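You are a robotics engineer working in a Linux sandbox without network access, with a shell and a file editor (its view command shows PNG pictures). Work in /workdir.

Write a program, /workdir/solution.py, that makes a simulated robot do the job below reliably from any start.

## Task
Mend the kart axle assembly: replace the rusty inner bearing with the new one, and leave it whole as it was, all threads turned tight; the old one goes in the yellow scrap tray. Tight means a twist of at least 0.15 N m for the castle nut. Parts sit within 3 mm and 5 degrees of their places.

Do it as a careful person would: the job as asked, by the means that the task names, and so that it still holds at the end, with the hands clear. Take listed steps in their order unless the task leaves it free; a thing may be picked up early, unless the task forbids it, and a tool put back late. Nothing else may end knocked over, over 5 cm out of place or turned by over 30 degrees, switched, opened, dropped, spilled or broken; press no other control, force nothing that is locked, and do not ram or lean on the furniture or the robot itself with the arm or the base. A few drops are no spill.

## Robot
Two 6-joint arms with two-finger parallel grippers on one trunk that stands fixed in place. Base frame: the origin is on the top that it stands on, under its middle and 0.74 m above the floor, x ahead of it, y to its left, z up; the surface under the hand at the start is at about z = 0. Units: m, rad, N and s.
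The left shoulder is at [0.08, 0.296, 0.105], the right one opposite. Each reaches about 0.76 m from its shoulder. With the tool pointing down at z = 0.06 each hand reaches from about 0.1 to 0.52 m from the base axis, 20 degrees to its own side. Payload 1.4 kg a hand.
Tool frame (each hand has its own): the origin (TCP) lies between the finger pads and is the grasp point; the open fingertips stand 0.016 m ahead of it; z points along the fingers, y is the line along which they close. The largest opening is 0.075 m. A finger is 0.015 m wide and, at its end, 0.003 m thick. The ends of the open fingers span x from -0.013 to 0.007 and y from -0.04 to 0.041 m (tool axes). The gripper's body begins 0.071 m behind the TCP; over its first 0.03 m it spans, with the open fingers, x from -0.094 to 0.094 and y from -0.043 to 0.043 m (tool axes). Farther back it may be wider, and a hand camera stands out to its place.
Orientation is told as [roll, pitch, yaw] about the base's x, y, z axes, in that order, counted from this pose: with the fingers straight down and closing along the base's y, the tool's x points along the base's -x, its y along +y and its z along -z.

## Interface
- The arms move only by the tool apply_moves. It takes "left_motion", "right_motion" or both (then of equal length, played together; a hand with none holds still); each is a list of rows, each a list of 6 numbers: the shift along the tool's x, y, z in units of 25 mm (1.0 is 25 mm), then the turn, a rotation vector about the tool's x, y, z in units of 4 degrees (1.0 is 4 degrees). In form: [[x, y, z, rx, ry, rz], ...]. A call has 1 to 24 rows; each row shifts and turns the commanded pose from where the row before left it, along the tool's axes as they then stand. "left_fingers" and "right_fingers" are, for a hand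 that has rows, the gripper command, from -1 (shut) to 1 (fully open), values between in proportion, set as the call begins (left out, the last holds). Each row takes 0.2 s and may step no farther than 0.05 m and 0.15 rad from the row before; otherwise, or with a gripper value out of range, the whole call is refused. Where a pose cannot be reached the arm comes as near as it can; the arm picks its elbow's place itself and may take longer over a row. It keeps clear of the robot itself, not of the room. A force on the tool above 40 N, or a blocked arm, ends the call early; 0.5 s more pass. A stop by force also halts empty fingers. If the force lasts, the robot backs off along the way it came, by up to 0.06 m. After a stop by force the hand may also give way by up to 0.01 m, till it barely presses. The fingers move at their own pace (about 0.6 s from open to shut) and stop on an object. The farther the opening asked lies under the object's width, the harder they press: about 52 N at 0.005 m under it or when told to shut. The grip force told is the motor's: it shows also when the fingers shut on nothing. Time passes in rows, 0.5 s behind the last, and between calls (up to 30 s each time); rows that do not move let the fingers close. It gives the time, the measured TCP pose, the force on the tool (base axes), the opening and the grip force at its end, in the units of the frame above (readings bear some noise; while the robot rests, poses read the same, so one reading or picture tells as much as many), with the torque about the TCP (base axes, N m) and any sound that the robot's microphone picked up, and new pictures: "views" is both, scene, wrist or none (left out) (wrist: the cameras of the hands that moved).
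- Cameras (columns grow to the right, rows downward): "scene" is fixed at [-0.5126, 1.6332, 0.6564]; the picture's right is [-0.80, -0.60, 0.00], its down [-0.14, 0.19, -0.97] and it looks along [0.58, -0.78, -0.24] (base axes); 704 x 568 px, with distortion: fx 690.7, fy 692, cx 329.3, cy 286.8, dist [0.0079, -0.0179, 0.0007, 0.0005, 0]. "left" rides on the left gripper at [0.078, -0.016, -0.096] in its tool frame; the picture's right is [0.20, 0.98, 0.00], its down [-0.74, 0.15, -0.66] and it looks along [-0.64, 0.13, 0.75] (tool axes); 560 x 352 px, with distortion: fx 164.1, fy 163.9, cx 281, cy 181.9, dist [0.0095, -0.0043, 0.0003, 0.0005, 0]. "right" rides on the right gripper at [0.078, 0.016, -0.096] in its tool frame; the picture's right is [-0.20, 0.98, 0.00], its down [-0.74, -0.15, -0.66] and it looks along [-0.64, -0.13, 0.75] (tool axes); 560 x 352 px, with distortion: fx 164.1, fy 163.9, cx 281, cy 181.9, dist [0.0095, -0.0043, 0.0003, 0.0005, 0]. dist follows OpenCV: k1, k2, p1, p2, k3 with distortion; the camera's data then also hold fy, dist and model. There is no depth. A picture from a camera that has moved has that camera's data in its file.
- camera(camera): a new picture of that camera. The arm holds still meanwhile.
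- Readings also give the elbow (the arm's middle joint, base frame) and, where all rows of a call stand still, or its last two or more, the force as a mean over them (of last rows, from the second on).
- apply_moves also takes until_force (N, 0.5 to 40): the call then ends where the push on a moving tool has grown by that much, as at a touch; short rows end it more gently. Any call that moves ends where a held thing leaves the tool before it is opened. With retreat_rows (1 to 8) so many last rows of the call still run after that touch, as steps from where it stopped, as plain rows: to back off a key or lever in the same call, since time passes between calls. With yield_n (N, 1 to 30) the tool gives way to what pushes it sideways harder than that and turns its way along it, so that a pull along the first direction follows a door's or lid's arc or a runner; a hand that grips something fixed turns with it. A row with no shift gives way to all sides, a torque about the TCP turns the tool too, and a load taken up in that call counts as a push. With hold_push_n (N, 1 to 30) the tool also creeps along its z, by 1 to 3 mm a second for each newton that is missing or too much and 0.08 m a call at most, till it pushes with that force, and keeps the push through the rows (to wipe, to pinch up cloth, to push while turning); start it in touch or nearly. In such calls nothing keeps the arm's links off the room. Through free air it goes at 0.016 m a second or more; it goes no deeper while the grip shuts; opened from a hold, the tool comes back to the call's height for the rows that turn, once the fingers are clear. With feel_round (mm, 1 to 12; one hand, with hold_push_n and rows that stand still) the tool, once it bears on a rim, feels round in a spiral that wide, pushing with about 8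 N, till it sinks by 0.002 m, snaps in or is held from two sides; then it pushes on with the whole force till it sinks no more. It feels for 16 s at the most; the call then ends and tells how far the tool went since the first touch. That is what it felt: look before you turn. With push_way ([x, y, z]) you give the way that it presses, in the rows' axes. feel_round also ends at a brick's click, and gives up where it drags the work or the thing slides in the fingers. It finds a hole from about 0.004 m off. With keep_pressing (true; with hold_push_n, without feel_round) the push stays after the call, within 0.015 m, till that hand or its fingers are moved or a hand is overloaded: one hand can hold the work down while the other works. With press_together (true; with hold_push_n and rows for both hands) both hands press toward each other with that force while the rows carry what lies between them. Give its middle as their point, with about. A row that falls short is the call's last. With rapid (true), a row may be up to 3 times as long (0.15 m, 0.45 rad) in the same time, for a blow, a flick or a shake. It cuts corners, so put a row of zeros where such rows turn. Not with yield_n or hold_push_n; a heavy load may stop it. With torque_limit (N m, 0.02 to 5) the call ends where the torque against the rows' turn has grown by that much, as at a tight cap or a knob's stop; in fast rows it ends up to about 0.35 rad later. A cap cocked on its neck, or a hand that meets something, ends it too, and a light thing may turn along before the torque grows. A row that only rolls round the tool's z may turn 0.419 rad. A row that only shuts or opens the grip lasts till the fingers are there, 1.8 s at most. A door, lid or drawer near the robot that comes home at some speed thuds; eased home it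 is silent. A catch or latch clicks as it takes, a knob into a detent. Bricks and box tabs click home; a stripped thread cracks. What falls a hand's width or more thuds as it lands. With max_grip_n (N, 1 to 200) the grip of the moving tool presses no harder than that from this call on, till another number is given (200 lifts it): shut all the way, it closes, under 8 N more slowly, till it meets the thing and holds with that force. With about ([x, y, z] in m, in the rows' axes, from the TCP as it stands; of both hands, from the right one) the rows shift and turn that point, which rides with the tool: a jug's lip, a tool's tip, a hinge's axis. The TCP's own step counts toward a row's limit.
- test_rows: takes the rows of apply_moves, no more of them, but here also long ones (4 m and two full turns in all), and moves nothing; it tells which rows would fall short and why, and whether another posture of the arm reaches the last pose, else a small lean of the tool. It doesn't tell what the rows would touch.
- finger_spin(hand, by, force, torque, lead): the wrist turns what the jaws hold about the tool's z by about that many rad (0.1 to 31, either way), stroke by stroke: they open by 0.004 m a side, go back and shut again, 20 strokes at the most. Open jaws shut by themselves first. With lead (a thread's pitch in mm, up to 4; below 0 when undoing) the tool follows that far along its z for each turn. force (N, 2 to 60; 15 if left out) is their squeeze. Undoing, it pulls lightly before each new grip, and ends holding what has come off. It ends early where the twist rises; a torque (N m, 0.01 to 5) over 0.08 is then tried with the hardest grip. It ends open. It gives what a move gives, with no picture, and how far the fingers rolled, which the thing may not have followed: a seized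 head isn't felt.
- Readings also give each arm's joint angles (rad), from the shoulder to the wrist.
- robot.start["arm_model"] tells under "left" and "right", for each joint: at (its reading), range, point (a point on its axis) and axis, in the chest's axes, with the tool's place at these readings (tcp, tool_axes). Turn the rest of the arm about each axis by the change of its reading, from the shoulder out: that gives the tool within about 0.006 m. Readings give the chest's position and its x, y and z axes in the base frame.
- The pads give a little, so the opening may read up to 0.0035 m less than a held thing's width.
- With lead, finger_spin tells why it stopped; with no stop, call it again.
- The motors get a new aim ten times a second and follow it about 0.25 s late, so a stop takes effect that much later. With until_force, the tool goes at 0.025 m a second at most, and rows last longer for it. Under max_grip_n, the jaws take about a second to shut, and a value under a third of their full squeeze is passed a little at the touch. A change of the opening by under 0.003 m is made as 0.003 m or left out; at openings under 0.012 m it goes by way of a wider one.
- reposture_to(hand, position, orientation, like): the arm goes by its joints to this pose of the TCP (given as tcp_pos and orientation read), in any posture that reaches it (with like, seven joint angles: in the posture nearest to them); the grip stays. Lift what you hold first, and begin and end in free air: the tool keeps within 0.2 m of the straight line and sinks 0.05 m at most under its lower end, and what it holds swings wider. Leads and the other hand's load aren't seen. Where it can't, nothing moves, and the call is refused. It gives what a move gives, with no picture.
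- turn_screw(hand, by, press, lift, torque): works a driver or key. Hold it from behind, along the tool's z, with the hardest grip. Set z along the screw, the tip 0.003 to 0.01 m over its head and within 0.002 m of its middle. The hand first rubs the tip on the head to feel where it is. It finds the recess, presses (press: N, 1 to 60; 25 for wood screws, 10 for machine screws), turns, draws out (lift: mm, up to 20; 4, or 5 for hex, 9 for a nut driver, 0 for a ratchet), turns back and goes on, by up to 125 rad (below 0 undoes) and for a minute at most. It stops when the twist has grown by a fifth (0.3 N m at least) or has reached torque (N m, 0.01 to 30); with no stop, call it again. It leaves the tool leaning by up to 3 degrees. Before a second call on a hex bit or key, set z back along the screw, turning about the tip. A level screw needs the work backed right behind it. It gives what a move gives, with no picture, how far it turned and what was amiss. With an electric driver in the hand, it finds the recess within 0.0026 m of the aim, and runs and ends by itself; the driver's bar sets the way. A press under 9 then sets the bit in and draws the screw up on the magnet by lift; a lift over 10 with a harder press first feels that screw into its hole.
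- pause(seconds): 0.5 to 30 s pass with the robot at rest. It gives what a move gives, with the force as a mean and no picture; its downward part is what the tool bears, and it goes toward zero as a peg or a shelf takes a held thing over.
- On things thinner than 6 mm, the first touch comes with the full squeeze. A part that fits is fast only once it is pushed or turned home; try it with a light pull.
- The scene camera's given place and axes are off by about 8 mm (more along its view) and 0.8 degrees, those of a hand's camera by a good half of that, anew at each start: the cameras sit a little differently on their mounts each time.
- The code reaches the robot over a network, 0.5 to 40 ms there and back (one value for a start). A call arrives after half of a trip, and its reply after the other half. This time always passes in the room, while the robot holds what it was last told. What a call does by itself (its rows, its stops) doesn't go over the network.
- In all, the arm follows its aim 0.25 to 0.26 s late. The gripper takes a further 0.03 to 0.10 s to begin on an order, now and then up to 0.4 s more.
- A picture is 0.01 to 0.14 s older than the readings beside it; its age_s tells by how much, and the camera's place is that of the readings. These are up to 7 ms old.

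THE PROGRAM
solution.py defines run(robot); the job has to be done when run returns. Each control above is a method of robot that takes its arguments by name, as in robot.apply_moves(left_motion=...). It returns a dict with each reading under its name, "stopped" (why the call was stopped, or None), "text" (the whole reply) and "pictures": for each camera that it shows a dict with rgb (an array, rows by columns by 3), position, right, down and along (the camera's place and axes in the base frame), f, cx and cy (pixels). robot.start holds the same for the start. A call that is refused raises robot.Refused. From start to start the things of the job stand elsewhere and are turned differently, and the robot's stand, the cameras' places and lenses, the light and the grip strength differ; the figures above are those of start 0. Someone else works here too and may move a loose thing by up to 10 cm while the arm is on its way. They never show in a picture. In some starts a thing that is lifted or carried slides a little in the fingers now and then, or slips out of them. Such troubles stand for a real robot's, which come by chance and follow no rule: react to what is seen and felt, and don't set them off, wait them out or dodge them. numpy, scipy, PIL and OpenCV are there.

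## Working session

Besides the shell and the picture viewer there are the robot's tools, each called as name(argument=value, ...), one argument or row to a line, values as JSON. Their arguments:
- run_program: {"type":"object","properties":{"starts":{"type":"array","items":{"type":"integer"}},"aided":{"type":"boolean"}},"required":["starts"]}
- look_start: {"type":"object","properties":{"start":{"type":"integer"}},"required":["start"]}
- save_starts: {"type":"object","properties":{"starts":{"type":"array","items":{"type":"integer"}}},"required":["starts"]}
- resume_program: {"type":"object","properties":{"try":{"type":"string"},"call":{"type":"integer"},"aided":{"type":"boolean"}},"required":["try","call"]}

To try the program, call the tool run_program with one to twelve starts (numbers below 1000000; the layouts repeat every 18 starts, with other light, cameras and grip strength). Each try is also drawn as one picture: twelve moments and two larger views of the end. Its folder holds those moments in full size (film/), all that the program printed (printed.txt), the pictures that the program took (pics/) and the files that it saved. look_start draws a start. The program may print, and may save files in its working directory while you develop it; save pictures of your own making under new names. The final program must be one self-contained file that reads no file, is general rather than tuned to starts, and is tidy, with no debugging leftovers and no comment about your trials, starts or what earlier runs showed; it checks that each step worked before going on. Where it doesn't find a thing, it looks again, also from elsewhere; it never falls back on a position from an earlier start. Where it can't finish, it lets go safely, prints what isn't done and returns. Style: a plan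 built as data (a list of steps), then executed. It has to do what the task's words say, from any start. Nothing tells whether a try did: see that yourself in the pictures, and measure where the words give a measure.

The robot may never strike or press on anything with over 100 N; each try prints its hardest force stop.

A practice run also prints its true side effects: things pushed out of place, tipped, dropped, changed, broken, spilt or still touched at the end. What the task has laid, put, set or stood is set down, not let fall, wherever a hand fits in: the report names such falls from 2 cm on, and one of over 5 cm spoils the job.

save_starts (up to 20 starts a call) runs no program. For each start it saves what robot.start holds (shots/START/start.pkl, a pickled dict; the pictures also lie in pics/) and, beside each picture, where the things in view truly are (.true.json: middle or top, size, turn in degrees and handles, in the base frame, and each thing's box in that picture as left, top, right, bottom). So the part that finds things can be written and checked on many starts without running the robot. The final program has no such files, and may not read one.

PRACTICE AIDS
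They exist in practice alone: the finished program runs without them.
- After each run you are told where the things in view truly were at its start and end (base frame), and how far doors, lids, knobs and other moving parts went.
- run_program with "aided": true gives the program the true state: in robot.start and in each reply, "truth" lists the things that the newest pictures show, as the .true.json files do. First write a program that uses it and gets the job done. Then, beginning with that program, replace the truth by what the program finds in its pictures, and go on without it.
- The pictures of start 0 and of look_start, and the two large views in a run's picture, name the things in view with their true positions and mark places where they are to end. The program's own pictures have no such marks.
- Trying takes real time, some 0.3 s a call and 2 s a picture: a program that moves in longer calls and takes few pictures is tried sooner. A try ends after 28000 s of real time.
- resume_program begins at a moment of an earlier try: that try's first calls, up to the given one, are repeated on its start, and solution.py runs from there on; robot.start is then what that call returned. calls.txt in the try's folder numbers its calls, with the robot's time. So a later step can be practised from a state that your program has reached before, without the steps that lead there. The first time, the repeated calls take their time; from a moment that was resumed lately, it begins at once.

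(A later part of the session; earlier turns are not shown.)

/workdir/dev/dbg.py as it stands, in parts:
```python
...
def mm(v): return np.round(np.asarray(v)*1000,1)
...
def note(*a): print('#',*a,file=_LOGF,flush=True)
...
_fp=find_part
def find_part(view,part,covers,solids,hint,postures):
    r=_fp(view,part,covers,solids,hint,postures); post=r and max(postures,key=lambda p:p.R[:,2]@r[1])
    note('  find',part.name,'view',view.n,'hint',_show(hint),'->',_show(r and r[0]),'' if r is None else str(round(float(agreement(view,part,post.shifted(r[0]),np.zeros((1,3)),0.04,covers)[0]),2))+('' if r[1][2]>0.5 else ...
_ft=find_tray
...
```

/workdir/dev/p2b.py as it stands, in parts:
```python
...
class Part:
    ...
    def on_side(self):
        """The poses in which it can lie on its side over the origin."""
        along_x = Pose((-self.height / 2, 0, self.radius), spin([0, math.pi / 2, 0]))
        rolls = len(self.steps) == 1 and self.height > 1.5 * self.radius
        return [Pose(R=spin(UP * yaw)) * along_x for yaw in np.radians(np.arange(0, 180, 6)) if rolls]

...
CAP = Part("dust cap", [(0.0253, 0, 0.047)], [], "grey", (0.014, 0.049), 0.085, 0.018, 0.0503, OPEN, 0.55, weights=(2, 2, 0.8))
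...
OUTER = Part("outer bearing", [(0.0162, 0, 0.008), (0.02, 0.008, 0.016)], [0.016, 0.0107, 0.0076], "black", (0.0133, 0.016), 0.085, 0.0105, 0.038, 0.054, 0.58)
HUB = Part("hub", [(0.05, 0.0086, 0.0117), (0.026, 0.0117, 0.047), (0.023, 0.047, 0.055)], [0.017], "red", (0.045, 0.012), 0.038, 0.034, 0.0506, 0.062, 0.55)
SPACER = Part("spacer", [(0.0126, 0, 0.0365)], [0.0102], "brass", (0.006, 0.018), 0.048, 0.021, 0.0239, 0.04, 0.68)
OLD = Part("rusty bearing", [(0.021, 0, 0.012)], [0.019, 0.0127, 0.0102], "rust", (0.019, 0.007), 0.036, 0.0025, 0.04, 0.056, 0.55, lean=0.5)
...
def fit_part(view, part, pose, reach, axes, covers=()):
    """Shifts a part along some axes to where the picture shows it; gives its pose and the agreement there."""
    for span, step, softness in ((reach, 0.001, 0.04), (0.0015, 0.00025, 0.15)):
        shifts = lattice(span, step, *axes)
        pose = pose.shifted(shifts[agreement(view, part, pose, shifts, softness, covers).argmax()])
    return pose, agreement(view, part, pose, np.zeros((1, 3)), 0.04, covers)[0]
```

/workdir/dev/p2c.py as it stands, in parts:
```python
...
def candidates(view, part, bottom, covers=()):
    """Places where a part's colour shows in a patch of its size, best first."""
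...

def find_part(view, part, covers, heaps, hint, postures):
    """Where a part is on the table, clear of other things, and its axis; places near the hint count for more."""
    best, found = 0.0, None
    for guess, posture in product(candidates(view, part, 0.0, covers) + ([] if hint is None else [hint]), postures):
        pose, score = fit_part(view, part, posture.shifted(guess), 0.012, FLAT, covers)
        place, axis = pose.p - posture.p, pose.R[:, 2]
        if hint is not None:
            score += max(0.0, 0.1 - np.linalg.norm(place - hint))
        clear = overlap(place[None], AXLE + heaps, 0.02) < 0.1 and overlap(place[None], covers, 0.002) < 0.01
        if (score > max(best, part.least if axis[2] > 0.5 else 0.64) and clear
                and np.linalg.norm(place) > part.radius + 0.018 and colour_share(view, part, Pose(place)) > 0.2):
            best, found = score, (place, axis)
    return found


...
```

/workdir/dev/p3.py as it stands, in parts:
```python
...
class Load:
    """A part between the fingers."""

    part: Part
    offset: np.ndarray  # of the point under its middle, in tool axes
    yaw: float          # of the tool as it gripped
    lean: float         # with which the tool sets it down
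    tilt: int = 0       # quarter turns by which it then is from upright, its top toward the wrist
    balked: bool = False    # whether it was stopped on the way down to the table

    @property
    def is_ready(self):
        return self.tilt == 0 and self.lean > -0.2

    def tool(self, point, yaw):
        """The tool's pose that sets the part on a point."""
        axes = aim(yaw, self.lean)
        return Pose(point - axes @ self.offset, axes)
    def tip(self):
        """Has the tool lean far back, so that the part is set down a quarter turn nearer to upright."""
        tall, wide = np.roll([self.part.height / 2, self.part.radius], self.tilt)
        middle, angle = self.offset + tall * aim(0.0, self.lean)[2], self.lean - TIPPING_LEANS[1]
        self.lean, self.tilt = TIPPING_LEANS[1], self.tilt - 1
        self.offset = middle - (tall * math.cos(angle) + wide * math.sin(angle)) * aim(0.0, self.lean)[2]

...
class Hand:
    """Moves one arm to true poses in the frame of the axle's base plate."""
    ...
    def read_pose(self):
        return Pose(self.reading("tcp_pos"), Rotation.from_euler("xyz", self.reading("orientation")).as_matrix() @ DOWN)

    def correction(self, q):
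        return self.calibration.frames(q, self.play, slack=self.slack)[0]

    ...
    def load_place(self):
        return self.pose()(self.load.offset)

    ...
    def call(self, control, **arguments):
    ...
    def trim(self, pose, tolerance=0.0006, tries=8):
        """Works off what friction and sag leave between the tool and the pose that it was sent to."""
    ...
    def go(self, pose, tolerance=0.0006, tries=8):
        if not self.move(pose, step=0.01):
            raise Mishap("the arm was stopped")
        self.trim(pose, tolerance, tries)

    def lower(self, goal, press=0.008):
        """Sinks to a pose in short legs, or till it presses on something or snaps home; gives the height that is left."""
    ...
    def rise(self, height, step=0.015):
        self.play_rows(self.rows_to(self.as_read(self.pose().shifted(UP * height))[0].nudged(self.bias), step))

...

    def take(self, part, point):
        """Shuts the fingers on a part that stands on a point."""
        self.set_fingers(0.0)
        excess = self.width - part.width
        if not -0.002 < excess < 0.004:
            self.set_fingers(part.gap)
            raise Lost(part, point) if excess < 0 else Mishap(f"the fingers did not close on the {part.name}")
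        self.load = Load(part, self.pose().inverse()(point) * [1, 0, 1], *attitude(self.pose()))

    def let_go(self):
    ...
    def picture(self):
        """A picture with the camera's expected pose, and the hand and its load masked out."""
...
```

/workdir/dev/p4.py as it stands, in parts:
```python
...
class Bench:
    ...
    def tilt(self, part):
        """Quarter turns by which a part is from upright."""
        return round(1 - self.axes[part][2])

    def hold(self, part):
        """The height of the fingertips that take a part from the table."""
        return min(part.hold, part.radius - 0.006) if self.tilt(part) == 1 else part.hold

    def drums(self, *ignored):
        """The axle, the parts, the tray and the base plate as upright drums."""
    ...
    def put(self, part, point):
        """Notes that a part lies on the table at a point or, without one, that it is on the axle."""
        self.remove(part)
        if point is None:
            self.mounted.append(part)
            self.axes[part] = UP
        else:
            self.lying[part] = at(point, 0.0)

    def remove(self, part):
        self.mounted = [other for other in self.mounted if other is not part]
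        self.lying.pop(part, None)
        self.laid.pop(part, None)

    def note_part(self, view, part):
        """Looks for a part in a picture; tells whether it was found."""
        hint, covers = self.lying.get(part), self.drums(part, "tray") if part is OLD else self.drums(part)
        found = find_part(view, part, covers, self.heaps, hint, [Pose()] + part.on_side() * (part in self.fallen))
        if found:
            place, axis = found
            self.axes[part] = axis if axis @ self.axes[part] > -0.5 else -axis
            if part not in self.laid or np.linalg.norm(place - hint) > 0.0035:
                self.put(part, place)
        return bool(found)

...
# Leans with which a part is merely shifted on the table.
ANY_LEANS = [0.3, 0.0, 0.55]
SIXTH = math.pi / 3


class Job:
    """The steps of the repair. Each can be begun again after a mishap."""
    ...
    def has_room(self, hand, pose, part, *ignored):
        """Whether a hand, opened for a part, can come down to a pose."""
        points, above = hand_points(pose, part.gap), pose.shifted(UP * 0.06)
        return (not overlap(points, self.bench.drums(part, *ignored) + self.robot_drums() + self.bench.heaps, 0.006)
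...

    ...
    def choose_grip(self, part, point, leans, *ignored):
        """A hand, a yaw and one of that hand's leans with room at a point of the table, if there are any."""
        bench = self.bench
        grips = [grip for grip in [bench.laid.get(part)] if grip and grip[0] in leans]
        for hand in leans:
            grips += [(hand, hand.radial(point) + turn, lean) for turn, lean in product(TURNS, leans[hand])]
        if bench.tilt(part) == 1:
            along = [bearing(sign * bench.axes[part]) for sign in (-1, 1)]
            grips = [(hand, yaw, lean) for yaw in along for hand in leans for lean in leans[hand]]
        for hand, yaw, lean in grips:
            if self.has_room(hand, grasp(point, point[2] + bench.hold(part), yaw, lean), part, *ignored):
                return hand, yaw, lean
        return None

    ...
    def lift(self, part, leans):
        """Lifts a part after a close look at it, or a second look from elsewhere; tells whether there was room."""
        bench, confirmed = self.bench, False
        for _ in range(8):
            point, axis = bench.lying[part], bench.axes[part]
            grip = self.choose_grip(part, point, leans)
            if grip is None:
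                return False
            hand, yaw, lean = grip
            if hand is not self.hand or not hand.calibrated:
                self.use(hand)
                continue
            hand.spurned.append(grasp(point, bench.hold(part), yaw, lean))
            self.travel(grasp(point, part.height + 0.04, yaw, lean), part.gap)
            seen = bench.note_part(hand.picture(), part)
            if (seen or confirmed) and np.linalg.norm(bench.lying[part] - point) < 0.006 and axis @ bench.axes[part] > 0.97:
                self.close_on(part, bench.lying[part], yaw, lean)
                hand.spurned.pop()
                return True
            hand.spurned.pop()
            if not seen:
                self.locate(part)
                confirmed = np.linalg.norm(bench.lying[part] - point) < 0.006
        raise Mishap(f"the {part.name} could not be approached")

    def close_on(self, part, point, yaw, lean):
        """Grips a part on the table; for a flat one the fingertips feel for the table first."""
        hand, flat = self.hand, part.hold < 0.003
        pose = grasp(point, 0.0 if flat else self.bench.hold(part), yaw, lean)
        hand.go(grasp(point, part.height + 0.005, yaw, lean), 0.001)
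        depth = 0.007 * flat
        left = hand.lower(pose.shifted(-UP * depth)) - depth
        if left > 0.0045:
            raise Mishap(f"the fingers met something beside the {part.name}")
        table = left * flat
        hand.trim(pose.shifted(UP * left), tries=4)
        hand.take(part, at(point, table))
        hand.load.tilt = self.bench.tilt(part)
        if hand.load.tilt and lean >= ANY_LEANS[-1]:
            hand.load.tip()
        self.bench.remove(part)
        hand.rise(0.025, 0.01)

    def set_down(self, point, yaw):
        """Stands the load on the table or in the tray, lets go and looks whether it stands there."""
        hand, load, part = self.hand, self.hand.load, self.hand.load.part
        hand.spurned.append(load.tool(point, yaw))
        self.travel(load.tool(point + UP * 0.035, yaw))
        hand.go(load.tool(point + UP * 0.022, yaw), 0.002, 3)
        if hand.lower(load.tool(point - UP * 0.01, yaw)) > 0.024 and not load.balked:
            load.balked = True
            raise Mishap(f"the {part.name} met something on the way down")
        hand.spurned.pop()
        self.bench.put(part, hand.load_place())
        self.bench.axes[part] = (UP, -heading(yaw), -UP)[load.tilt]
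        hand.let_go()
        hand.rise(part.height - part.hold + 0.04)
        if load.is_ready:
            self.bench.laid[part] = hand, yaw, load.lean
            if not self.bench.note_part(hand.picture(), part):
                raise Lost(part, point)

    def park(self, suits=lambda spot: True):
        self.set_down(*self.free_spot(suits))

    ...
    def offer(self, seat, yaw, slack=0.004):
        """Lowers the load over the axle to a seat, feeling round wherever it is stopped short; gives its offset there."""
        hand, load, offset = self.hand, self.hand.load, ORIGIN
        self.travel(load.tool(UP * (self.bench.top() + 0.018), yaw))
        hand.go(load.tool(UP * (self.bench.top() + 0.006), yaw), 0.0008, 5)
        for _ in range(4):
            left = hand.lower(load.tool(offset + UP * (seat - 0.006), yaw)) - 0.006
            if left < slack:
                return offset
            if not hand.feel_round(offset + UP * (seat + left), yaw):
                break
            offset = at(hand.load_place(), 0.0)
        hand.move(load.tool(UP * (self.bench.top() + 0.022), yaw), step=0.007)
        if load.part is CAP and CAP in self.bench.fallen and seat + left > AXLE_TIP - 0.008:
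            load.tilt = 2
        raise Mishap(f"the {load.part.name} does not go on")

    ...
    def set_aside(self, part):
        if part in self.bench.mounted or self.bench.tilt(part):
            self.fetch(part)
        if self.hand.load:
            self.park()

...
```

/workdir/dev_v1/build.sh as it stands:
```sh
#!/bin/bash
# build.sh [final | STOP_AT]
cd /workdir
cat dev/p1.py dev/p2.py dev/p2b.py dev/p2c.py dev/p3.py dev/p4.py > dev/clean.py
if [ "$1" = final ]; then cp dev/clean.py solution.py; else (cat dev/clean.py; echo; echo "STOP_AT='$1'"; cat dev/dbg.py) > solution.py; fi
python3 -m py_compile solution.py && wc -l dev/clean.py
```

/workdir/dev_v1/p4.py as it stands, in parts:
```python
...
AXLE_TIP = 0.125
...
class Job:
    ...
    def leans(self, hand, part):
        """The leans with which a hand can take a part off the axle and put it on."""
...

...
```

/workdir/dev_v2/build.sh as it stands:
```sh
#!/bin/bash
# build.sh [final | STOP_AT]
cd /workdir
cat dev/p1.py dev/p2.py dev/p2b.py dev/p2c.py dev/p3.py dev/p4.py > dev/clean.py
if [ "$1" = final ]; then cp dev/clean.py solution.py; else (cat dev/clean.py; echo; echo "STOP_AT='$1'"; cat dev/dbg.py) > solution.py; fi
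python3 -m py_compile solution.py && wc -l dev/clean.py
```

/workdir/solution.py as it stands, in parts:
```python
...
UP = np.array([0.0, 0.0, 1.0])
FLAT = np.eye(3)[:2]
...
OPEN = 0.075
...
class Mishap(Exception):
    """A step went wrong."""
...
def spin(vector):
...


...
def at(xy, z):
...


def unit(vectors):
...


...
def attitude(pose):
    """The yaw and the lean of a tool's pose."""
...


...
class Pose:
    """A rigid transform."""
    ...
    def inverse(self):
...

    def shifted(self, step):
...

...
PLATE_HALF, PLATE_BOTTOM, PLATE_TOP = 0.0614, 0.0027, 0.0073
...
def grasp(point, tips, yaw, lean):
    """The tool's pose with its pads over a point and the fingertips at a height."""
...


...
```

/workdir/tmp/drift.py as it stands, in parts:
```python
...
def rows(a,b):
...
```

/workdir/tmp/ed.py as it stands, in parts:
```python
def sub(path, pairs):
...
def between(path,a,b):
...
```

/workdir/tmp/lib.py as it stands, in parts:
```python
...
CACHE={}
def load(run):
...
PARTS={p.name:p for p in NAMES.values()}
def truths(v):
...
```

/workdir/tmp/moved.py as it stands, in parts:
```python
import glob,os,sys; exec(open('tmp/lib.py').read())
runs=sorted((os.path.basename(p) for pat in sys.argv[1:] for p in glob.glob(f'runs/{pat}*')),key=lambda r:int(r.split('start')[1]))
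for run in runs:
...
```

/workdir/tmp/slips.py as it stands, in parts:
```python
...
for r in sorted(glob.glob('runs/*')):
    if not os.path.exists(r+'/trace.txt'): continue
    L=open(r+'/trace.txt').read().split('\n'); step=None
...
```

```bash
cd /workdir && cat tmp/r1.py; cat tmp/lib.py; cat tmp/ed.py
```

```text
exec(open('tmp/lib.py').read())
import types,sys
def job_for(layout):
    st=pickle.load(open(f'shots/{layout}/start.pkl','rb'))
    rb=types.SimpleNamespace(start=st); job=Job(rb); H=at(HUBS[layout],0)
    for h in job.hands: h.forget(-H)
    job.hands.sort(key=lambda h:np.linalg.norm(h.foot()))
    job.bench.tray=at((0.105,0.22),0)+np.array([[.05,.06,0],[-.05,.06,0],[-.05,-.06,0],[.05,-.06,0]])
    return job
LEANS=[0.3,0.55,0.8,1.0,0.0,-0.3,-0.6]
def free(job,hand,poses,width,drums,margin=0.005):
    return not any(overlap(hand_points(p,width),drums,margin) for p in poses) and hand.reaches(poses[0],poses[-1],poses[0].shifted(UP*0.06))
def study(job,part,p,ext):
    drums=job.bench.drums(part,'plate')+job.robot_drums()+[(0,0,1.0,-1,-0.004)]
    tips=PLATE_TOP+0.003
    def grip():
        for hand in job.hands:
            for lean,turn in product(LEANS,TURNS):
                if free(job,hand,[grasp(p,tips,hand.radial(p)+turn,lean)],min(OPEN,2*ext+0.014),drums): return True
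    def rake(fork):
        for a in np.radians([0,30,-30,50,-50,70,-70,90,-90]):
            d=heading(bearing(p)+a); way=[p+d*s for s in np.linspace(-ext-0.01,0.06,5)]
            if np.linalg.norm(way[0])<0.03: continue
            for hand in job.hands:
                yaws=[bearing(d),bearing(-d)] if fork else hand.radial(p)+np.array(TURNS)
                for lean,yaw in product(LEANS,yaws):
                    if free(job,hand,[grasp(w,tips,yaw,lean) for w in way],0.016*fork,drums): return True
    return [bool(grip()),bool(rake(False)),bool(rake(True))]
if __name__=='__main__':
  for layout in (17,3,6,7):
    job=job_for(layout)
    for part,mounted,ext,rs in ((NEW,[],0.021,(0.043,0.058)),(SPACER,[NEW],0.022,(0.035,0.055)),(OUTER,[NEW,SPACER,HUB],0.02,(0.058,))):
        job.bench.mounted=mounted
        for r in rs:
            res=np.array([study(job,part,heading(a)*r,ext) for a in np.radians(np.arange(0,360,45))])
            print(layout,part.name,r,*[''.join('#' if x else '.' for x in c) for c in res.T],flush=True)
import pickle
exec(open('dev/clean.py').read())
np.set_printoptions(suppress=True,linewidth=200)
HUBS={0:(.265,-.12),1:(.265,-.07),2:(.315,.03),5:(.315,.03),11:(.315,.03),3:(.165,-.07),4:(.315,-.07),10:(.315,-.07),6:(.215,-.02),7:(.315,-.12),14:(.315,-.12),8:(.315,-.02),9:(.215,.03),12:(.215,.03),13:(.265,-.02),15:(.265,.03),16:(.215,-.12),17:(.315,.08)}
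def hub_of(run): return at(HUBS[int(run.split('start')[1])%18],0)
CACHE={}
def load(run):
    if run in CACHE: return CACHE[run]
    out=[]; d=pickle.load(open(f'runs/{run}/shots.pkl','rb'))
    for s in d['shots']:
        v=View.__new__(View); v.image=s['rgb'].astype(np.float32); v.K=s['K']; v.dist=s['dist']; v.pose=v.given=Pose(s['p'],s['R'])
        v.blocked=np.unpackbits(s['blocked']).reshape(v.image.shape[:2]); v.known_slopes={}; v.rec=s
        for k in ('truth','width','tag','n','drums','lying','side'): setattr(v,k,s[k])
        v.H=hub_of(run); v.run=run; out.append(v)
    CACHE[run]=out; return out
def shot(run,n): return next(v for v in load(run) if v.n==n)
def bgr(v): return np.ascontiguousarray((255*(v.image[:,:,::-1]/255)**0.7).astype(np.uint8))
def rect(v,xy,z0,z1,w=0.03,S=6,grid=True):
    d=unit(at(xy,0)-at(v.pose.p,0)); s=np.cross(d,UP)
    U,Z=np.meshgrid(np.arange(-w*1000*S,w*1000*S)/S/1000,np.arange(z1*1000*S,z0*1000*S,-1)/S/1000)
    P=at(xy,0)+U[...,None]*s+Z[...,None]*UP
    g=v.project(P).astype(np.float32)
    im=cv2.remap(bgr(v),g[...,0],g[...,1],cv2.INTER_CUBIC)
    if grid:
        for z in np.arange(np.ceil(z0*100),z1*100):
            y=int((z1-z/100)*1000*S); cv2.putText(im,str(int(z*10)),(2,y),0,0.4,(0,255,255),1)
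            for u in np.arange(-w*1000,w*1000,5): cv2.circle(im,(int((u+w*1000)*S),y),1,(0,255,0),-1)
    return im
def plan(v,xy,z,w=0.07,S=3):
    U,V=np.meshgrid(np.arange(-w*1000*S,w*1000*S)/S/1000,np.arange(-w*1000*S,w*1000*S)/S/1000)
    g=v.project(at(xy,z)+np.dstack([-V,-U,0*U])).astype(np.float32)
    return cv2.remap(bgr(v),g[...,0],g[...,1],cv2.INTER_CUBIC)
NAMES={'dust cap':CAP,'castle nut':NUT,'axle collar':COLLAR,'flanged outer bearing':OUTER,'kart hub':HUB,'bearing spacer tube':SPACER,'rusty inner bearing':OLD,'new bearing':NEW}
PARTS={p.name:p for p in NAMES.values()}
def truths(v):
    return {NAMES[t['name']]:(at(np.array(t['centre'])-v.H,t['foot_top_z'][0]),t) for t in v.truth or [] if t['name'] in NAMES and 'centre' in t}
def overlay(v,part,pose,w=45,S=3,label=''):
    P,_=part.outline(pose.inverse()(v.pose.p)); px=v.project(pose(P)); c=np.clip(px.mean(0),0,[559,351]).astype(int)
    im=cv2.copyMakeBorder(bgr(v),w,w,w,w,0)[c[1]:c[1]+2*w,c[0]:c[0]+2*w]
    im=cv2.resize(im,None,fx=S,fy=S,interpolation=cv2.INTER_CUBIC)
    for p in px: cv2.circle(im,tuple(((p-c+w+.5)*S).astype(int)),1,(0,255,0),-1)
    cv2.putText(im,label,(3,12),0,0.42,(0,255,255),1); return im
def tile(ims,cols,out='tmp/s.png'):
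    while len(ims)%cols: ims.append(np.zeros_like(ims[0]))
    cv2.imwrite(out,np.vstack([np.hstack(ims[i:i+cols]) for i in range(0,len(ims),cols)]))
def sub(path, pairs):
    s=open(path).read()
    for a,b in pairs:
        assert s.count(a)==1,(path,a,s.count(a))
        s=s.replace(a,b)
    open(path,'w').write(s)
def between(path,a,b):
    s=open(path).read(); i=s.index(a); j=s.index(b,i) if b else len(s); return s[i:j]
```

```bash
cd /workdir && mkdir -p dev/v_b && cp dev/p*.py dev/dbg.py dev/v_b/ && python3 - <<'E'
exec(open('tmp/ed.py').read())
sub('dev/p2b.py',[
('''0.048, 0.021, 0.0239, 0.04, 0.68)''','''0.048, 0.021, 0.0239, 0.056, 0.68)'''),
])
sub('dev/p2c.py',[
('''def find_part(view, part, covers, heaps, hint, postures):
    """Where a part is on the table, clear of other things, and its axis; places near the hint count for more."""
    best, found = 0.0, None
    for guess, posture in product(candidates(view, part, 0.0, covers) + ([] if hint is None else [hint]), postures):
        pose, score = fit_part(view, part, posture.shifted(guess), 0.012, FLAT, covers)
        place, axis = pose.p - posture.p, pose.R[:, 2]
''','''def find_part(view, part, covers, heaps, hint, postures, ground):
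    """Where a part rests, clear of other things, and its axis; places near the hint count for more."""
    best, found = 0.0, None
    for guess, posture in product(candidates(view, part, 0.0, covers) + ([] if hint is None else [hint]), postures):
        pose, score = fit_part(view, part, ground(part, guess) * posture, 0.012, FLAT, covers)
        place, axis = (pose * posture.inverse()).p, pose.R[:, 2]
'''),
])
sub('dev/p3.py',[
('''    balked: bool = False    # whether it was stopped on the way down to the table
''','''    askew: bool = False     # whether it may sit in the fingers at any angle
    balked: bool = False    # whether it was stopped on the way down to the table
'''),
('''        return self.tilt == 0 and self.lean > -0.2
''','''        return self.tilt == 0 and self.lean > -0.2 and not self.askew
'''),
('''        """Has the tool lean far back, so that the part is set down a quarter turn nearer to upright."""
''','''        """Has the tool lean far back, so that the part is set down a quarter turn nearer to upright; a flat one then rolls upright."""
'''),
('''TIPPING_LEANS[1], self.tilt - 1
''','''TIPPING_LEANS[1], self.tilt - 1 if self.part.on_side() else 0
'''),
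('''    def take(self, part, point):
''','''    def take(self, part, point, askew=False):
'''),
('''        if not -0.002 < excess < 0.004:
''','''        if not -0.002 < excess < (0.6 * part.height if askew else 0.004):
'''),
('''* [1, 0, 1], *attitude(self.pose()))
''','''* [1, 0, 1], *attitude(self.pose()), askew=askew)
'''),
])
sub('dev/p4.py',[
('''        return min(part.hold, part.radius - 0.006) if self.tilt(part) == 1 else part.hold
''','''        widest = (math.inf, part.radius, part.height - part.steps[-1][1])[self.tilt(part)]
        return min(part.hold, widest - 0.006)

    def ground(self, part, point):
        """The face under a part at a point: the table, the base plate, or a slope from one to the other."""
        plate, radius = spin(UP * self.turn), min(step[0] for step in part.steps)
        out = at(point - plate @ np.clip(point @ plate, -PLATE_HALF, PLATE_HALF), 0.0)
        beyond = np.linalg.norm(out)
        slope = PLATE_TOP / (radius + beyond) * (beyond < radius - 0.003)
        return Pose(at(point, slope * radius), spin(np.cross(UP, unit(out)) * slope * (beyond > 0.001)))

    def is_on_plate(self, part):
        return part in self.lying and self.lying[part][2] > 0
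'''),
('''            self.lying[part] = at(point, 0.0)
''','''            self.lying[part] = at(point, PLATE_TOP * (self.ground(part, point).p[2] > 0))
'''),
('''        """Notes that a part lies on the table at a point or, without one, that it is on the axle."""
''','''        """Notes that a part lies at a point or, without one, that it is on the axle."""
'''),
('''        hint, covers = self.lying.get(part), self.drums(part, "tray") if part is OLD else self.drums(part)
        found = find_part(view, part, covers, self.heaps, hint, [Pose()] + part.on_side() * (part in self.fallen))
''','''        hint, covers = self.lying.get(part), self.drums(part, *["tray", "plate"] * (part is OLD))
        found = find_part(view, part, covers, self.heaps, hint, [Pose()] + part.on_side() * (part in self.fallen), self.ground)
'''),
('''ANY_LEANS = [0.3, 0.0, 0.55]
''','''ANY_LEANS = [0.3, 0.0, 0.55, 0.75, -0.3, -0.6]
'''),
('''        bench = self.bench
        grips = [grip for grip in [bench.laid.get(part)]''','''        bench, on_plate = self.bench, point[2] >= PLATE_TOP
        grips = [grip for grip in [bench.laid.get(part)]'''),
('''for hand in leans for lean in leans[hand]]
        for hand, yaw, lean in grips:
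            if self.has_room(hand, grasp(point, point[2] + bench.hold(part), yaw, lean), part, *ignored):
''','''for hand in leans for lean in leans[hand]] + grips * int(on_plate)
        for hand, yaw, lean in grips:
            if self.has_room(hand, grasp(point, point[2] + bench.hold(part), yaw, lean), part, *ignored, on_plate and "plate"):
'''),
('''            hand.spurned.append(grasp(point, bench.hold(part), yaw, lean))
''','''            hand.spurned.append(grasp(point, point[2] + bench.hold(part), yaw, lean))
'''),
(between('dev/p4.py','    def close_on(self','    def set_down('),
'''    def close_on(self, part, point, yaw, lean):
        """Grips a part where it lies; for a flat one the fingertips feel for the ground first."""
        hand, bench, flat = self.hand, self.bench, self.bench.hold(part) < 0.003
        pose = grasp(point, point[2] + (0.0 if flat else bench.hold(part)), yaw, lean)
        hand.go(grasp(point, point[2] + part.height + 0.005, yaw, lean), 0.001)
        depth = 0.007 * flat
        left = hand.lower(pose.shifted(-UP * depth)) - depth
        if left > 0.0045:
            raise Mishap(f"the fingers met something beside the {part.name}")
        hand.trim(pose.shifted(UP * left), tries=4)
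        try:
            hand.take(part, point + UP * left * flat, bench.is_on_plate(part))
        except Lost:
            if part is OUTER and part in bench.fallen:     # upside down, it offers the fingers its narrow end
                bench.axes[part] = -bench.axes[part]
            raise
        hand.load.tilt = bench.tilt(part)
        if hand.load.tilt and lean > 0.5 and not hand.load.askew:
            hand.load.tip()
        bench.remove(part)
        hand.rise(0.025, 0.01)

'''),
('''        if load.part is CAP and CAP in self.bench.fallen and seat + left > AXLE_TIP - 0.008:
''','''        if load.part in self.bench.fallen and abs(seat + left - UPSIDE_DOWN_SEATS.get(load.part, math.inf)) < 0.006:
'''),
('''SIXTH = math.pi / 3
''','''# Heights at which parts stop on the axle when they are upside down.
UPSIDE_DOWN_SEATS = {CAP: AXLE_TIP, OUTER: HUB.seat + HUB.height}
SIXTH = math.pi / 3
'''),
('''        if part in self.bench.mounted or self.bench.tilt(part):
''','''        if part in self.bench.mounted or self.bench.tilt(part) or self.bench.is_on_plate(part):
'''),
])
sub('dev/dbg.py',[
('''def find_part(view,part,covers,solids,hint,postures):
    r=_fp(view,part,covers,solids,hint,postures);''','''def find_part(view,part,covers,solids,hint,postures,ground):
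    r=_fp(view,part,covers,solids,hint,postures,ground);'''),
('post.shifted(r[0])','ground(part,r[0])*post'),
])
E
cat > dev/x7.py <<'E'

# forced drops near the axle: each listed part is let go once on its way, where it passes a random distance from the axle
import random
_rng=random.Random(); _pending=dict(DROPS)
_take=Hand.take
def _take2(self,part,point,*a):
    _take(self,part,point,*a); self.drop=None; axle=np.hypot(*point[:2])<0.01
    if part.name in _pending and axle==(part is OLD): self.drop=(_rng.uniform(*_pending[part.name]),axle)
Hand.take=_take2
_pr=Hand.play_rows
def _pr2(self,rows,opening=None,**o):
    if self.load and getattr(self,'drop',None) and opening is None:
        r0,axle=self.drop; pose=self.command; rs=[]
        for r in rows[::-1]:
            rs.append(np.hypot(*(self.correction(self.q)*pose)(self.load.offset)[:2])); pose=pose*Pose(np.array(r[:3])*0.025,spin(np.radians(np.array(r[3:])*4))).inverse()
        rs=rs[::-1]; k=next((i for i,a in enumerate(rs) if (a>r0 if axle else a<r0)),None)
        if k is not None:
            del _pending[self.load.part.name]; self.drop=None; w=self.width; load=self.load
            if k: _pr(self,rows[:k],**o)
            self.call('apply_moves',**{self.side+'_motion':rows[k:k+1],self.side+'_fingers':min(1,2*(w+0.012)/OPEN-1)})
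            self.call('apply_moves',**{self.side+'_motion':[[0.0]*6]*4})
            _STACK.append('dropped '+load.part.name); v=self.picture(); _STACK.pop()
            note('* DROP',load.part.name,mm(self.load_place()))
            self.command=self.read_pose()
            return _pr(self,[[0.0]*6],0.0)
    return _pr(self,rows,opening,**o)
Hand.play_rows=_pr2
_att=attempt
def attempt(job,robot,action,*arguments):
    problem=_att(job,robot,action,*arguments)
    if problem and arguments and action is not Job.set_aside:
        print('GAVE UP',arguments[0].name); job.missing=None
        if job.hand.load: job.park()
        if arguments[0] is HUB: raise KeyboardInterrupt
        return None
    return problem
import builtins
def print(*a,**k):
    if k or not str(a[0]).startswith('['): builtins.print(*a,**k)
E
dev/build.sh "mount collar"; echo "DROPS={'rusty bearing':(0.03,0.09),'new bearing':(0.02,0.085),'spacer':(0.02,0.08),'hub':(0.02,0.11),'outer bearing':(0.02,0.09)}" >> solution.py; cat dev/x7.py >> solution.py; python3 -m py_compile solution.py; sed -i 's/^LEANS=.*/LEANS=[0.3,0.55,0.75,0.0,-0.3,-0.6]/; s/return \[bool(grip()),bool(rake(False)),bool(rake(True))\]/return [bool(grip())]/; s/min(OPEN,2\*ext+0.014)/part.gap/; s/margin=0.005/margin=0.006/' tmp/r1.py; time python3 tmp/r1.py
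```

```text
1751 dev/clean.py
17 new bearing 0.043 .#######
17 new bearing 0.058 ########
17 spacer 0.035 ..######
17 spacer 0.055 ########
17 outer bearing 0.058 .....#..
3 new bearing 0.043 ########
3 new bearing 0.058 ########
3 spacer 0.035 ###.####
3 spacer 0.055 ########
3 outer bearing 0.058 ........
6 new bearing 0.043 ########
6 new bearing 0.058 ########
6 spacer 0.035 ####.###
6 spacer 0.055 ########
6 outer bearing 0.058 ......##
7 new bearing 0.043 .#######
7 new bearing 0.058 ########
7 spacer 0.035 ..######
7 spacer 0.055 ########
7 outer bearing 0.058 ...#....
real	0m21.783s
user	0m17.449s
sys	0m0.166s
```

```bash
cd /workdir && python3 - <<'E'
exec(open('tmp/ed.py').read())
sub('dev/p4.py',[
('''        bench, on_plate = self.bench, point[2] >= PLATE_TOP
''','''        bench, plate = self.bench, ["plate"] if point[2] >= PLATE_TOP else []
'''),
(''' + grips * int(on_plate)''',''' + grips * len(plate)'''),
('''*ignored, on_plate and "plate"):''','''*ignored, *plate):'''),
])
E
cat > dev/b7.sh <<'E'
#!/bin/bash
cd /workdir
dev/build.sh "mount collar"; echo "DROPS=${1:-{'rusty bearing':(0.03,0.09),'new bearing':(0.02,0.085),'spacer':(0.02,0.08),'hub':(0.02,0.11),'outer bearing':(0.02,0.09)\}}" >> solution.py; cat dev/x7.py >> solution.py; python3 -m py_compile solution.py; grep ^DROPS solution.py
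E
chmod +x dev/b7.sh; dev/b7.sh
```

```text
1751 dev/clean.py
DROPS={'rusty bearing':(0.03,0.09),'new bearing':(0.02,0.085),'spacer':(0.02,0.08),'hub':(0.02,0.11),'outer bearing':(0.02,0.09)}
```

run_program(
  starts=[124,125,126,127,128,129],
  aided=true,
)

```text
start 124: the program ran to its end; ended at 1196 s after 835 calls; force stops 0; side effects: none; picture: runs/040_start124/film.png
truly, at the start (base frame, m): new bearing middle [0.085, -0.146, 0.006], turned 140.0 degrees; kart hub middle [0.215, -0.12, 0.066], turned -90.0 degrees; dust cap middle [0.215, -0.12, 0.11], turned -90.0 degrees; yellow scrap tray top [0.32, 0.1, 0.004], turned -90.0 degrees; yellow scrap tray middle [0.32, 0.1, 0.014], turned -90.0 degrees; motor leaflet middle [0.54, 0.341, 0.133], turned 180.0 degrees; kart axle leaflet middle [0.532, -0.031, 0.133], turned -78.0 degrees; new spark plug middle [0.238, 0.515, 0.049], turned 180.0 degrees; carton leaflet middle [0.44, -0.621, 0.133], turned 0.0 degrees; reed block middle [0.172, 0.515, 0.027], turned 180.0 degrees; parts block middle [0.16, 0.515, 0.013], turned 180.0 degrees; finned cylinder middle [0.653, 0.526, 0.026], turned -174.0 degrees; small carburetor middle [0.085, 0.515, 0.064], turned 180.0 degrees; filter dish middle [0.25, 0.615, 0.006], turned 180.0 degrees
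truly, at the end (base frame, m): new bearing middle [0.215, -0.12, 0.042], turned -49.0 degrees; bearing spacer tube middle [0.215, -0.12, 0.066], turned -110.0 degrees; kart hub middle [0.268, -0.168, 0.044], turned -20.0 degrees; flanged outer bearing middle [0.133, -0.021, 0.008], turned -63.0 degrees; axle collar middle [0.314, -0.203, 0.005], turned -119.0 degrees; castle nut middle [0.009, -0.129, 0.008], turned -126.0 degrees; dust cap middle [0.255, -0.243, 0.025], turned -123.0 degrees; rusty inner bearing middle [0.325, 0.103, 0.01], turned -13.0 degrees; yellow scrap tray top [0.32, 0.1, 0.004], turned -90.0 degrees; yellow scrap tray middle [0.32, 0.1, 0.014], turned -90.0 degrees; kart axle leaflet middle [0.532, -0.031, 0.133], turned -78.0 degrees; new spark plug middle [0.238, 0.515, 0.049], turned 180.0 degrees; motor leaflet middle [0.54, 0.341, 0.133], turned 180.0 degrees; reed block middle [0.172, 0.515, 0.027], turned 180.0 degrees; small carburetor middle [0.085, 0.515, 0.064], turned 180.0 degrees; parts block middle [0.16, 0.515, 0.013], turned 180.0 degrees
GAVE UP hub
end 1196s calls 810 cpu 119 [('r', True), ('l', True)]

start 125: the program ran to its end; ended at 1077 s after 840 calls; force stops 0; side effects: none; picture: runs/040_start125/film.png
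truly, at the start (base frame, m): new bearing middle [0.417, -0.163, 0.006], turned -120.0 degrees; kart hub middle [0.315, 0.08, 0.066], turned -90.0 degrees; dust cap middle [0.315, 0.08, 0.11], turned -90.0 degrees; yellow scrap tray top [0.42, 0.3, 0.004], turned -90.0 degrees; yellow scrap tray middle [0.42, 0.3, 0.014], turned -90.0 degrees; carton leaflet middle [0.54, -0.421, 0.133], turned 0.0 degrees; kart axle leaflet middle [0.635, 0.062, 0.133], turned -84.0 degrees; motor leaflet middle [0.64, 0.541, 0.133], turned 180.0 degrees; label feeder middle [0.23, -0.604, 0.038], turned 0.0 degrees; new spark plug middle [0.338, 0.715, 0.049], turned 180.0 degrees; reed block middle [0.272, 0.715, 0.027], turned 180.0 degrees
truly, at the end (base frame, m): bearing spacer tube middle [0.315, 0.08, 0.066], turned -64.0 degrees; kart hub middle [0.315, 0.081, 0.066], turned -90.0 degrees; flanged outer bearing middle [0.277, 0.002, 0.012], turned 20.0 degrees; axle collar middle [0.415, 0.142, 0.005], turned -73.0 degrees; castle nut middle [0.314, 0.205, 0.008], turned -112.0 degrees; dust cap middle [0.254, 0.201, 0.025], turned -76.0 degrees; rusty inner bearing middle [0.427, 0.3, 0.01], turned 75.0 degrees; yellow scrap tray middle [0.421, 0.3, 0.014], turned -89.0 degrees; kart axle leaflet middle [0.635, 0.062, 0.133], turned -84.0 degrees; carton leaflet middle [0.54, -0.421, 0.133], turned 0.0 degrees; label feeder middle [0.23, -0.604, 0.038], turned 0.0 degrees
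GAVE UP outer bearing
end 1077s calls 807 cpu 94 [('l', True), ('r', True)]

start 126: the program ran to its end; ended at 1078 s after 872 calls; force stops 0; side effects: kh tube was dropped, not set down; kh hub was dropped, not set down; kh worn was dropped, not set down; picture: runs/040_start126/film.png
truly, at the start (base frame, m): new bearing middle [0.183, -0.222, 0.006], turned 43.0 degrees; kart hub middle [0.265, -0.12, 0.066], turned -90.0 degrees; dust cap middle [0.265, -0.12, 0.11], turned -90.0 degrees; yellow scrap tray top [0.37, 0.1, 0.004], turned -90.0 degrees; yellow scrap tray middle [0.37, 0.1, 0.014], turned -90.0 degrees; kart axle leaflet middle [0.545, -0.096, 0.133], turned -87.0 degrees; motor leaflet middle [0.59, 0.341, 0.133], turned 180.0 degrees; new spark plug middle [0.288, 0.515, 0.049], turned 180.0 degrees; carton leaflet middle [0.49, -0.621, 0.133], turned 0.0 degrees; reed block middle [0.222, 0.515, 0.027], turned 180.0 degrees; parts block middle [0.21, 0.515, 0.013], turned 180.0 degrees; small carburetor middle [0.135, 0.515, 0.064], turned 180.0 degrees; filter dish middle [0.3, 0.615, 0.006], turned 180.0 degrees; finned cylinder middle [0.703, 0.526, 0.026], turned -174.0 degrees; pleated filter middle [0.21, 0.615, 0.014], turned 180.0 degrees
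truly, at the end (base frame, m): new bearing middle [0.265, -0.12, 0.042], turned -10.0 degrees; bearing spacer tube middle [0.265, -0.12, 0.066], turned 147.0 degrees; kart hub middle [0.264, -0.12, 0.066], turned -1.0 degrees; flanged outer bearing middle [0.265, -0.12, 0.093], turned -64.0 degrees; axle collar middle [0.143, -0.101, 0.005], turned -62.0 degrees; castle nut middle [0.203, -0.02, 0.008], turned -144.0 degrees; dust cap middle [0.285, -0.242, 0.025], turned -119.0 degrees; rusty inner bearing middle [0.373, 0.104, 0.01], turned -148.0 degrees; yellow scrap tray top [0.37, 0.1, 0.004], turned -90.0 degrees; yellow scrap tray middle [0.37, 0.1, 0.014], turned -90.0 degrees; kart axle leaflet middle [0.555, -0.095, 0.133], turned -87.0 degrees; new spark plug middle [0.288, 0.515, 0.049], turned 180.0 degrees; reed block middle [0.222, 0.515, 0.027], turned 180.0 degrees; small carburetor middle [0.135, 0.515, 0.064], turned 180.0 degrees; parts block middle [0.21, 0.515, 0.013], turned 180.0 degrees; motor leaflet middle [0.59, 0.341, 0.133], turned 180.0 degrees
end 1078s calls 817 cpu 97 [('r', True), ('l', True)]

start 127: the program ran to its end; ended at 1630 s after 1080 calls; force stops 0; side effects: kh hub is still touched; picture: runs/040_start127/film.png
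truly, at the start (base frame, m): new bearing middle [0.124, -0.026, 0.006], turned 114.0 degrees; kart hub middle [0.265, -0.07, 0.066], turned -90.0 degrees; dust cap middle [0.265, -0.07, 0.11], turned -90.0 degrees; yellow scrap tray top [0.37, 0.15, 0.004], turned -90.0 degrees; yellow scrap tray middle [0.37, 0.15, 0.014], turned -90.0 degrees; new spark plug middle [0.288, 0.565, 0.049], turned 180.0 degrees; reed block middle [0.222, 0.565, 0.027], turned 180.0 degrees; carton leaflet middle [0.49, -0.571, 0.133], turned 0.0 degrees; parts block middle [0.21, 0.565, 0.013], turned 180.0 degrees; motor leaflet middle [0.59, 0.391, 0.133], turned 180.0 degrees; small carburetor middle [0.135, 0.565, 0.064], turned 180.0 degrees; kart axle leaflet middle [0.601, -0.028, 0.133], turned -79.0 degrees; filter dish middle [0.3, 0.665, 0.006], turned 180.0 degrees; pleated filter middle [0.21, 0.665, 0.014], turned 180.0 degrees; filter cover middle [0.12, 0.655, 0.005], turned 180.0 degrees
truly, at the end (base frame, m): new bearing middle [0.265, -0.07, 0.042], turned 121.0 degrees; bearing spacer tube middle [0.269, 0.234, 0.012], turned 123.0 degrees; kart hub middle [-0.054, 0.062, 0.033], turned 171.0 degrees; flanged outer bearing middle [0.385, -0.092, 0.008], turned -107.0 degrees; axle collar middle [0.324, -0.172, 0.005], turned -33.0 degrees; castle nut middle [0.142, -0.091, 0.008], turned -137.0 degrees; dust cap middle [0.264, -0.193, 0.025], turned -110.0 degrees; rusty inner bearing middle [0.373, 0.153, 0.01], turned 153.0 degrees; yellow scrap tray top [0.369, 0.15, 0.004], turned -90.0 degrees; yellow scrap tray middle [0.369, 0.15, 0.014], turned -90.0 degrees; kart axle leaflet middle [0.601, -0.028, 0.133], turned -79.0 degrees; new spark plug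 middle [0.288, 0.565, 0.049], turned 180.0 degrees; reed block middle [0.222, 0.565, 0.027], turned 180.0 degrees; small carburetor middle [0.135, 0.565, 0.064], turned 180.0 degrees; motor leaflet middle [0.59, 0.391, 0.133], turned 180.0 degrees; parts block middle [0.21, 0.565, 0.013], turned 180.0 degrees
GAVE UP spacer
GAVE UP hub
end 1630s calls 1034 cpu 151 [('r', True), ('l', True)]

start 128: the program ran to its end; ended at 1000 s after 823 calls; force stops 0; side effects: none; picture: runs/040_start128/film.png
truly, at the start (base frame, m): new bearing middle [0.43, -0.232, 0.006], turned 141.0 degrees; kart hub middle [0.315, 0.03, 0.066], turned -90.0 degrees; dust cap middle [0.315, 0.03, 0.11], turned -90.0 degrees; yellow scrap tray top [0.42, 0.25, 0.004], turned -90.0 degrees; yellow scrap tray middle [0.42, 0.25, 0.014], turned -90.0 degrees; carton leaflet middle [0.54, -0.471, 0.133], turned 0.0 degrees; motor leaflet middle [0.64, 0.491, 0.133], turned 180.0 degrees; kart axle leaflet middle [0.62, 0.001, 0.133], turned -97.0 degrees; new spark plug middle [0.338, 0.665, 0.049], turned 180.0 degrees; reed block middle [0.272, 0.665, 0.027], turned 180.0 degrees; label feeder middle [0.23, -0.654, 0.038], turned 0.0 degrees; parts block middle [0.26, 0.665, 0.013], turned 180.0 degrees; small carburetor middle [0.185, 0.665, 0.064], turned 180.0 degrees
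truly, at the end (base frame, m): kart hub middle [0.315, 0.03, 0.066], turned -91.0 degrees; flanged outer bearing middle [0.315, 0.03, 0.093], turned -40.0 degrees; axle collar middle [0.214, -0.03, 0.005], turned -108.0 degrees; castle nut middle [0.255, 0.132, 0.008], turned -11.0 degrees; dust cap middle [0.195, 0.032, 0.025], turned -107.0 degrees; rusty inner bearing middle [0.425, 0.25, 0.01], turned -2.0 degrees; yellow scrap tray top [0.42, 0.25, 0.004], turned -90.0 degrees; yellow scrap tray middle [0.42, 0.25, 0.014], turned -90.0 degrees; kart axle leaflet middle [0.62, 0.001, 0.133], turned -97.0 degrees; carton leaflet middle [0.54, -0.471, 0.133], turned 0.0 degrees
end 1000s calls 787 cpu 87 [('l', True), ('r', True)]

start 129: the program ran to its end; ended at 1022 s after 822 calls; force stops 0; side effects: kh outer is still touched; picture: runs/040_start129/film.png
truly, at the start (base frame, m): new bearing middle [0.105, 0.057, 0.006], turned 74.0 degrees; kart hub middle [0.165, -0.07, 0.066], turned -90.0 degrees; dust cap middle [0.165, -0.07, 0.11], turned -90.0 degrees; yellow scrap tray top [0.27, 0.15, 0.004], turned -90.0 degrees; motor leaflet middle [0.49, 0.391, 0.133], turned 180.0 degrees; yellow scrap tray middle [0.27, 0.15, 0.014], turned -90.0 degrees; carton leaflet middle [0.39, -0.571, 0.133], turned 0.0 degrees; kart axle leaflet middle [0.512, -0.008, 0.133], turned -108.0 degrees; new spark plug middle [0.188, 0.565, 0.049], turned 180.0 degrees; reed block middle [0.122, 0.565, 0.027], turned 180.0 degrees; parts block middle [0.11, 0.565, 0.013], turned 180.0 degrees; filter dish middle [0.2, 0.665, 0.006], turned 180.0 degrees
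truly, at the end (base frame, m): kart hub middle [0.165, -0.071, 0.066], turned -88.0 degrees; flanged outer bearing middle [0.185, 0.04, 0.121], turned 70.0 degrees; axle collar middle [0.286, -0.012, 0.005], turned -68.0 degrees; castle nut middle [0.25, -0.175, 0.008], turned -174.0 degrees; dust cap middle [0.286, -0.072, 0.025], turned -110.0 degrees; rusty inner bearing middle [0.168, 0.131, 0.006], turned -115.0 degrees; yellow scrap tray top [0.27, 0.15, 0.004], turned -90.0 degrees; yellow scrap tray middle [0.27, 0.15, 0.014], turned -90.0 degrees; kart axle leaflet middle [0.51, -0.005, 0.133], turned -108.0 degrees; carton leaflet middle [0.39, -0.571, 0.133], turned 0.0 degrees
GAVE UP rusty bearing
GAVE UP outer bearing
Traceback (most recent call last):
  File "solution.py", line 1851, in run
    try: _run(robot)
         ~~~~^^^^^^^
  File "solution.py", line 1747, in run
    problem = attempt(job, robot, action, *arguments)
  File "solution.py", line 1890, in attempt
    if job.hand.load: job.park()
                      ~~~~~~~~^^
  File "solution.py", line 1802, in g
    try: r=f(*a,**k)
           ~^^^^^^^^
  File "solution.py", line 1378, in park
    self.set_down(*self.free_spot(suits))
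                   ~~~~~~~~~~~~~~^^^^^^^
  File "solution.py", line 1802, in g
    try: r=f(*a,**k)
           ~^^^^^^^^
  File "solution.py", line 1289, in free_spot
    raise Mishap(f"there is no free place for the {load.part.name}")
<run_path>.Mishap: there is no free place for the outer bearing

end 1022s calls 785 cpu 80 [('r', True), ('l', True)]
```

```bash
cd /workdir; cat > tmp/drops.py <<'E'
import sys,re,glob
exec(open('tmp/lib.py').read())
for pat in sys.argv[1:]:
  for r in sorted(glob.glob(f'runs/{pat}*')):
    run=r[5:]; vs=load(run); print('--',run)
    txt=open(r+'/trace.txt').read().split('# =====')
    for v in vs:
        if 'dropped' not in v.tag: continue
        name=v.tag.split('dropped ')[1]; part=PARTS[name]
        seg=next(s for s in txt if f'* DROP {name}' in s)
        at_=re.search(r'DROP .*?(\[.*?\])',seg)[1]
        w=next((w for w in vs if w.n>=v.n and part in truths(w)),None)
        land='?' if w is None else '%s r=%.0f tilt %s v%d'%(np.round(truths(w)[part][0]*1000),np.hypot(*truths(w)[part][0][:2])*1000,truths(w)[part][1].get('tilt'),w.n)
        errs=[re.sub(r"the |the [a-z ]*?(bearing|spacer|hub) ","",m)[:30] for m in re.findall(r"!!!! .*?\w+\('(.*)'\)",seg)][1:]
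        ts=[float(x) for x in re.findall(r'^\d+ [rl] ([\d.]+) at',seg,re.M)]
        print(f'{name[:6]} #{v.n} from {at_} -> {land} {ts[-1]-ts[0]:.0f}s',errs)
    CACHE.clear()
E
python3 tmp/drops.py 040
```

```text
-- 040_start124
rusty  #280 from [ 40.9  73.7 124. ] -> [35. 59.  8.] r=69 tilt 0 v280 88s []
new be #387 from [-17.1  -3.9 148. ] -> [-100.  -12.    0.] r=101 tilt 180 v387 126s []
spacer #468 from [70.5  8.  83.3] -> [83.  8.  0.] r=83 tilt 0 v468 76s []
hub #539 from [  0.1  43.5 150.4] -> [ 53. -49. -14.] r=72 tilt 30 v539 479s []
-- 040_start125
rusty  #289 from [ 41.6  80.3 127.5] -> [ 34. 149.   0.] r=153 tilt 0 v289 54s []
new be #346 from [ 25.4 -44.  136.7] -> [ 34. -58.   8.] r=67 tilt 0 v346 170s []
spacer #492 from [68.4 37.4 75. ] -> [81. 46.  0.] r=93 tilt 0 v492 77s []
hub #556 from [-44.5 -88.3  88.6] -> [-60. -94.   2.] r=112 tilt 5 v556 142s ['hub does not go on']
outer  #706 from [ -3.6 -58.8 129. ] -> [-46. -69.  -2.] r=83 tilt 22 v706 191s ['outer bearing is lost or out o', 'outer bearing is lost or out o', 'outer bearing is lost or out o', 'outer bearing is lost or out o', 'outer bearing is lost or out o']
-- 040_start126
rusty  #289 from [ 32.3  56.1 127.6] -> [19. 41.  8.] r=45 tilt 0 v289 149s []
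new be #403 from [-36.2 -52.7  91.5] -> [-42. -60.   8.] r=73 tilt 0 v403 103s []
spacer #498 from [  5.7  14.4 150.8] -> [ 51. 133.  -4.] r=142 tilt 90 v498 187s []
hub #644 from [ 43.6 -34.8 151.4] -> [ 92. -62.  -2.] r=111 tilt 2 v644 75s []
outer  #742 from [ 68.4  -8.4 113.9] -> [ 82. -11.   0.] r=83 tilt 0 v742 107s []
-- 040_start127
rusty  #308 from [ 23.2  42.1 141.7] -> [ 80. -12.  -2.] r=81 tilt 12 v308 88s []
new be #389 from [-28.   11.9 147.2] -> [-52.   0.   8.] r=52 tilt 0 v389 119s ['fingers met something beside n']
spacer #506 from [ 23.5  11.6 146.7] -> [ 35. -13.   4.] r=37 tilt 90 v506 497s ['arm was stopped on its way', 'spacer could not be approached', 'spacer could not be approached', 'spacer could not be approached', 'spacer could not be approached']
hub #739 from [-12.9  11.  155.7] -> [-319.  132.  -33.] r=345 tilt 123 v739 497s []
-- 040_start128
rusty  #311 from [ 35.4  69.1 132.2] -> [29. 55.  8.] r=62 tilt 0 v311 119s ['fingers met something beside r', 'fingers met something beside r']
new be #455 from [ 45.4 -58.3 139.2] -> [  68. -113.    0.] r=132 tilt 0 v455 149s ['new bearing is lost or out of ']
spacer #544 from [56.5 29.7 94.4] -> [101.  65.  -4.] r=120 tilt 90 v544 148s []
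hub #672 from [  2.  -92.1 103.9] -> [  15. -118.    0.] r=119 tilt 0 v672 64s []
outer  #753 from [  5.3  73.2 117.2] -> [ 3. 82.  0.] r=82 tilt 0 v753 49s []
-- 040_start129
rusty  #285 from [ 21.   43.8 141.2] -> [-65.  64.  -1.] r=91 tilt 16 v285 85s ['fingers met something beside r', 'fingers met something beside r', 'fingers met something beside r', 'fingers met something beside r', 'fingers met something beside r']
new be #370 from [-13.4  44.9 148.5] -> [-16.  50.   8.] r=52 tilt 0 v370 188s []
spacer #516 from [ 41.7 -15.4 144. ] -> [ 49. -17.   8.] r=52 tilt 0 v516 105s []
hub #615 from [ 59.7 -62.5 128.1] -> [ 58. -77.   7.] r=96 tilt 1 v615 98s []
outer  #730 from [  9.   37.1 148.5] -> [26. 94.  0.] r=98 tilt 180 v730 87s ['outer bearing is lost or out o', 'there is no free place for out', 'there is no free place for out', 'there is no free place for out', 'there is no free place for out']
```

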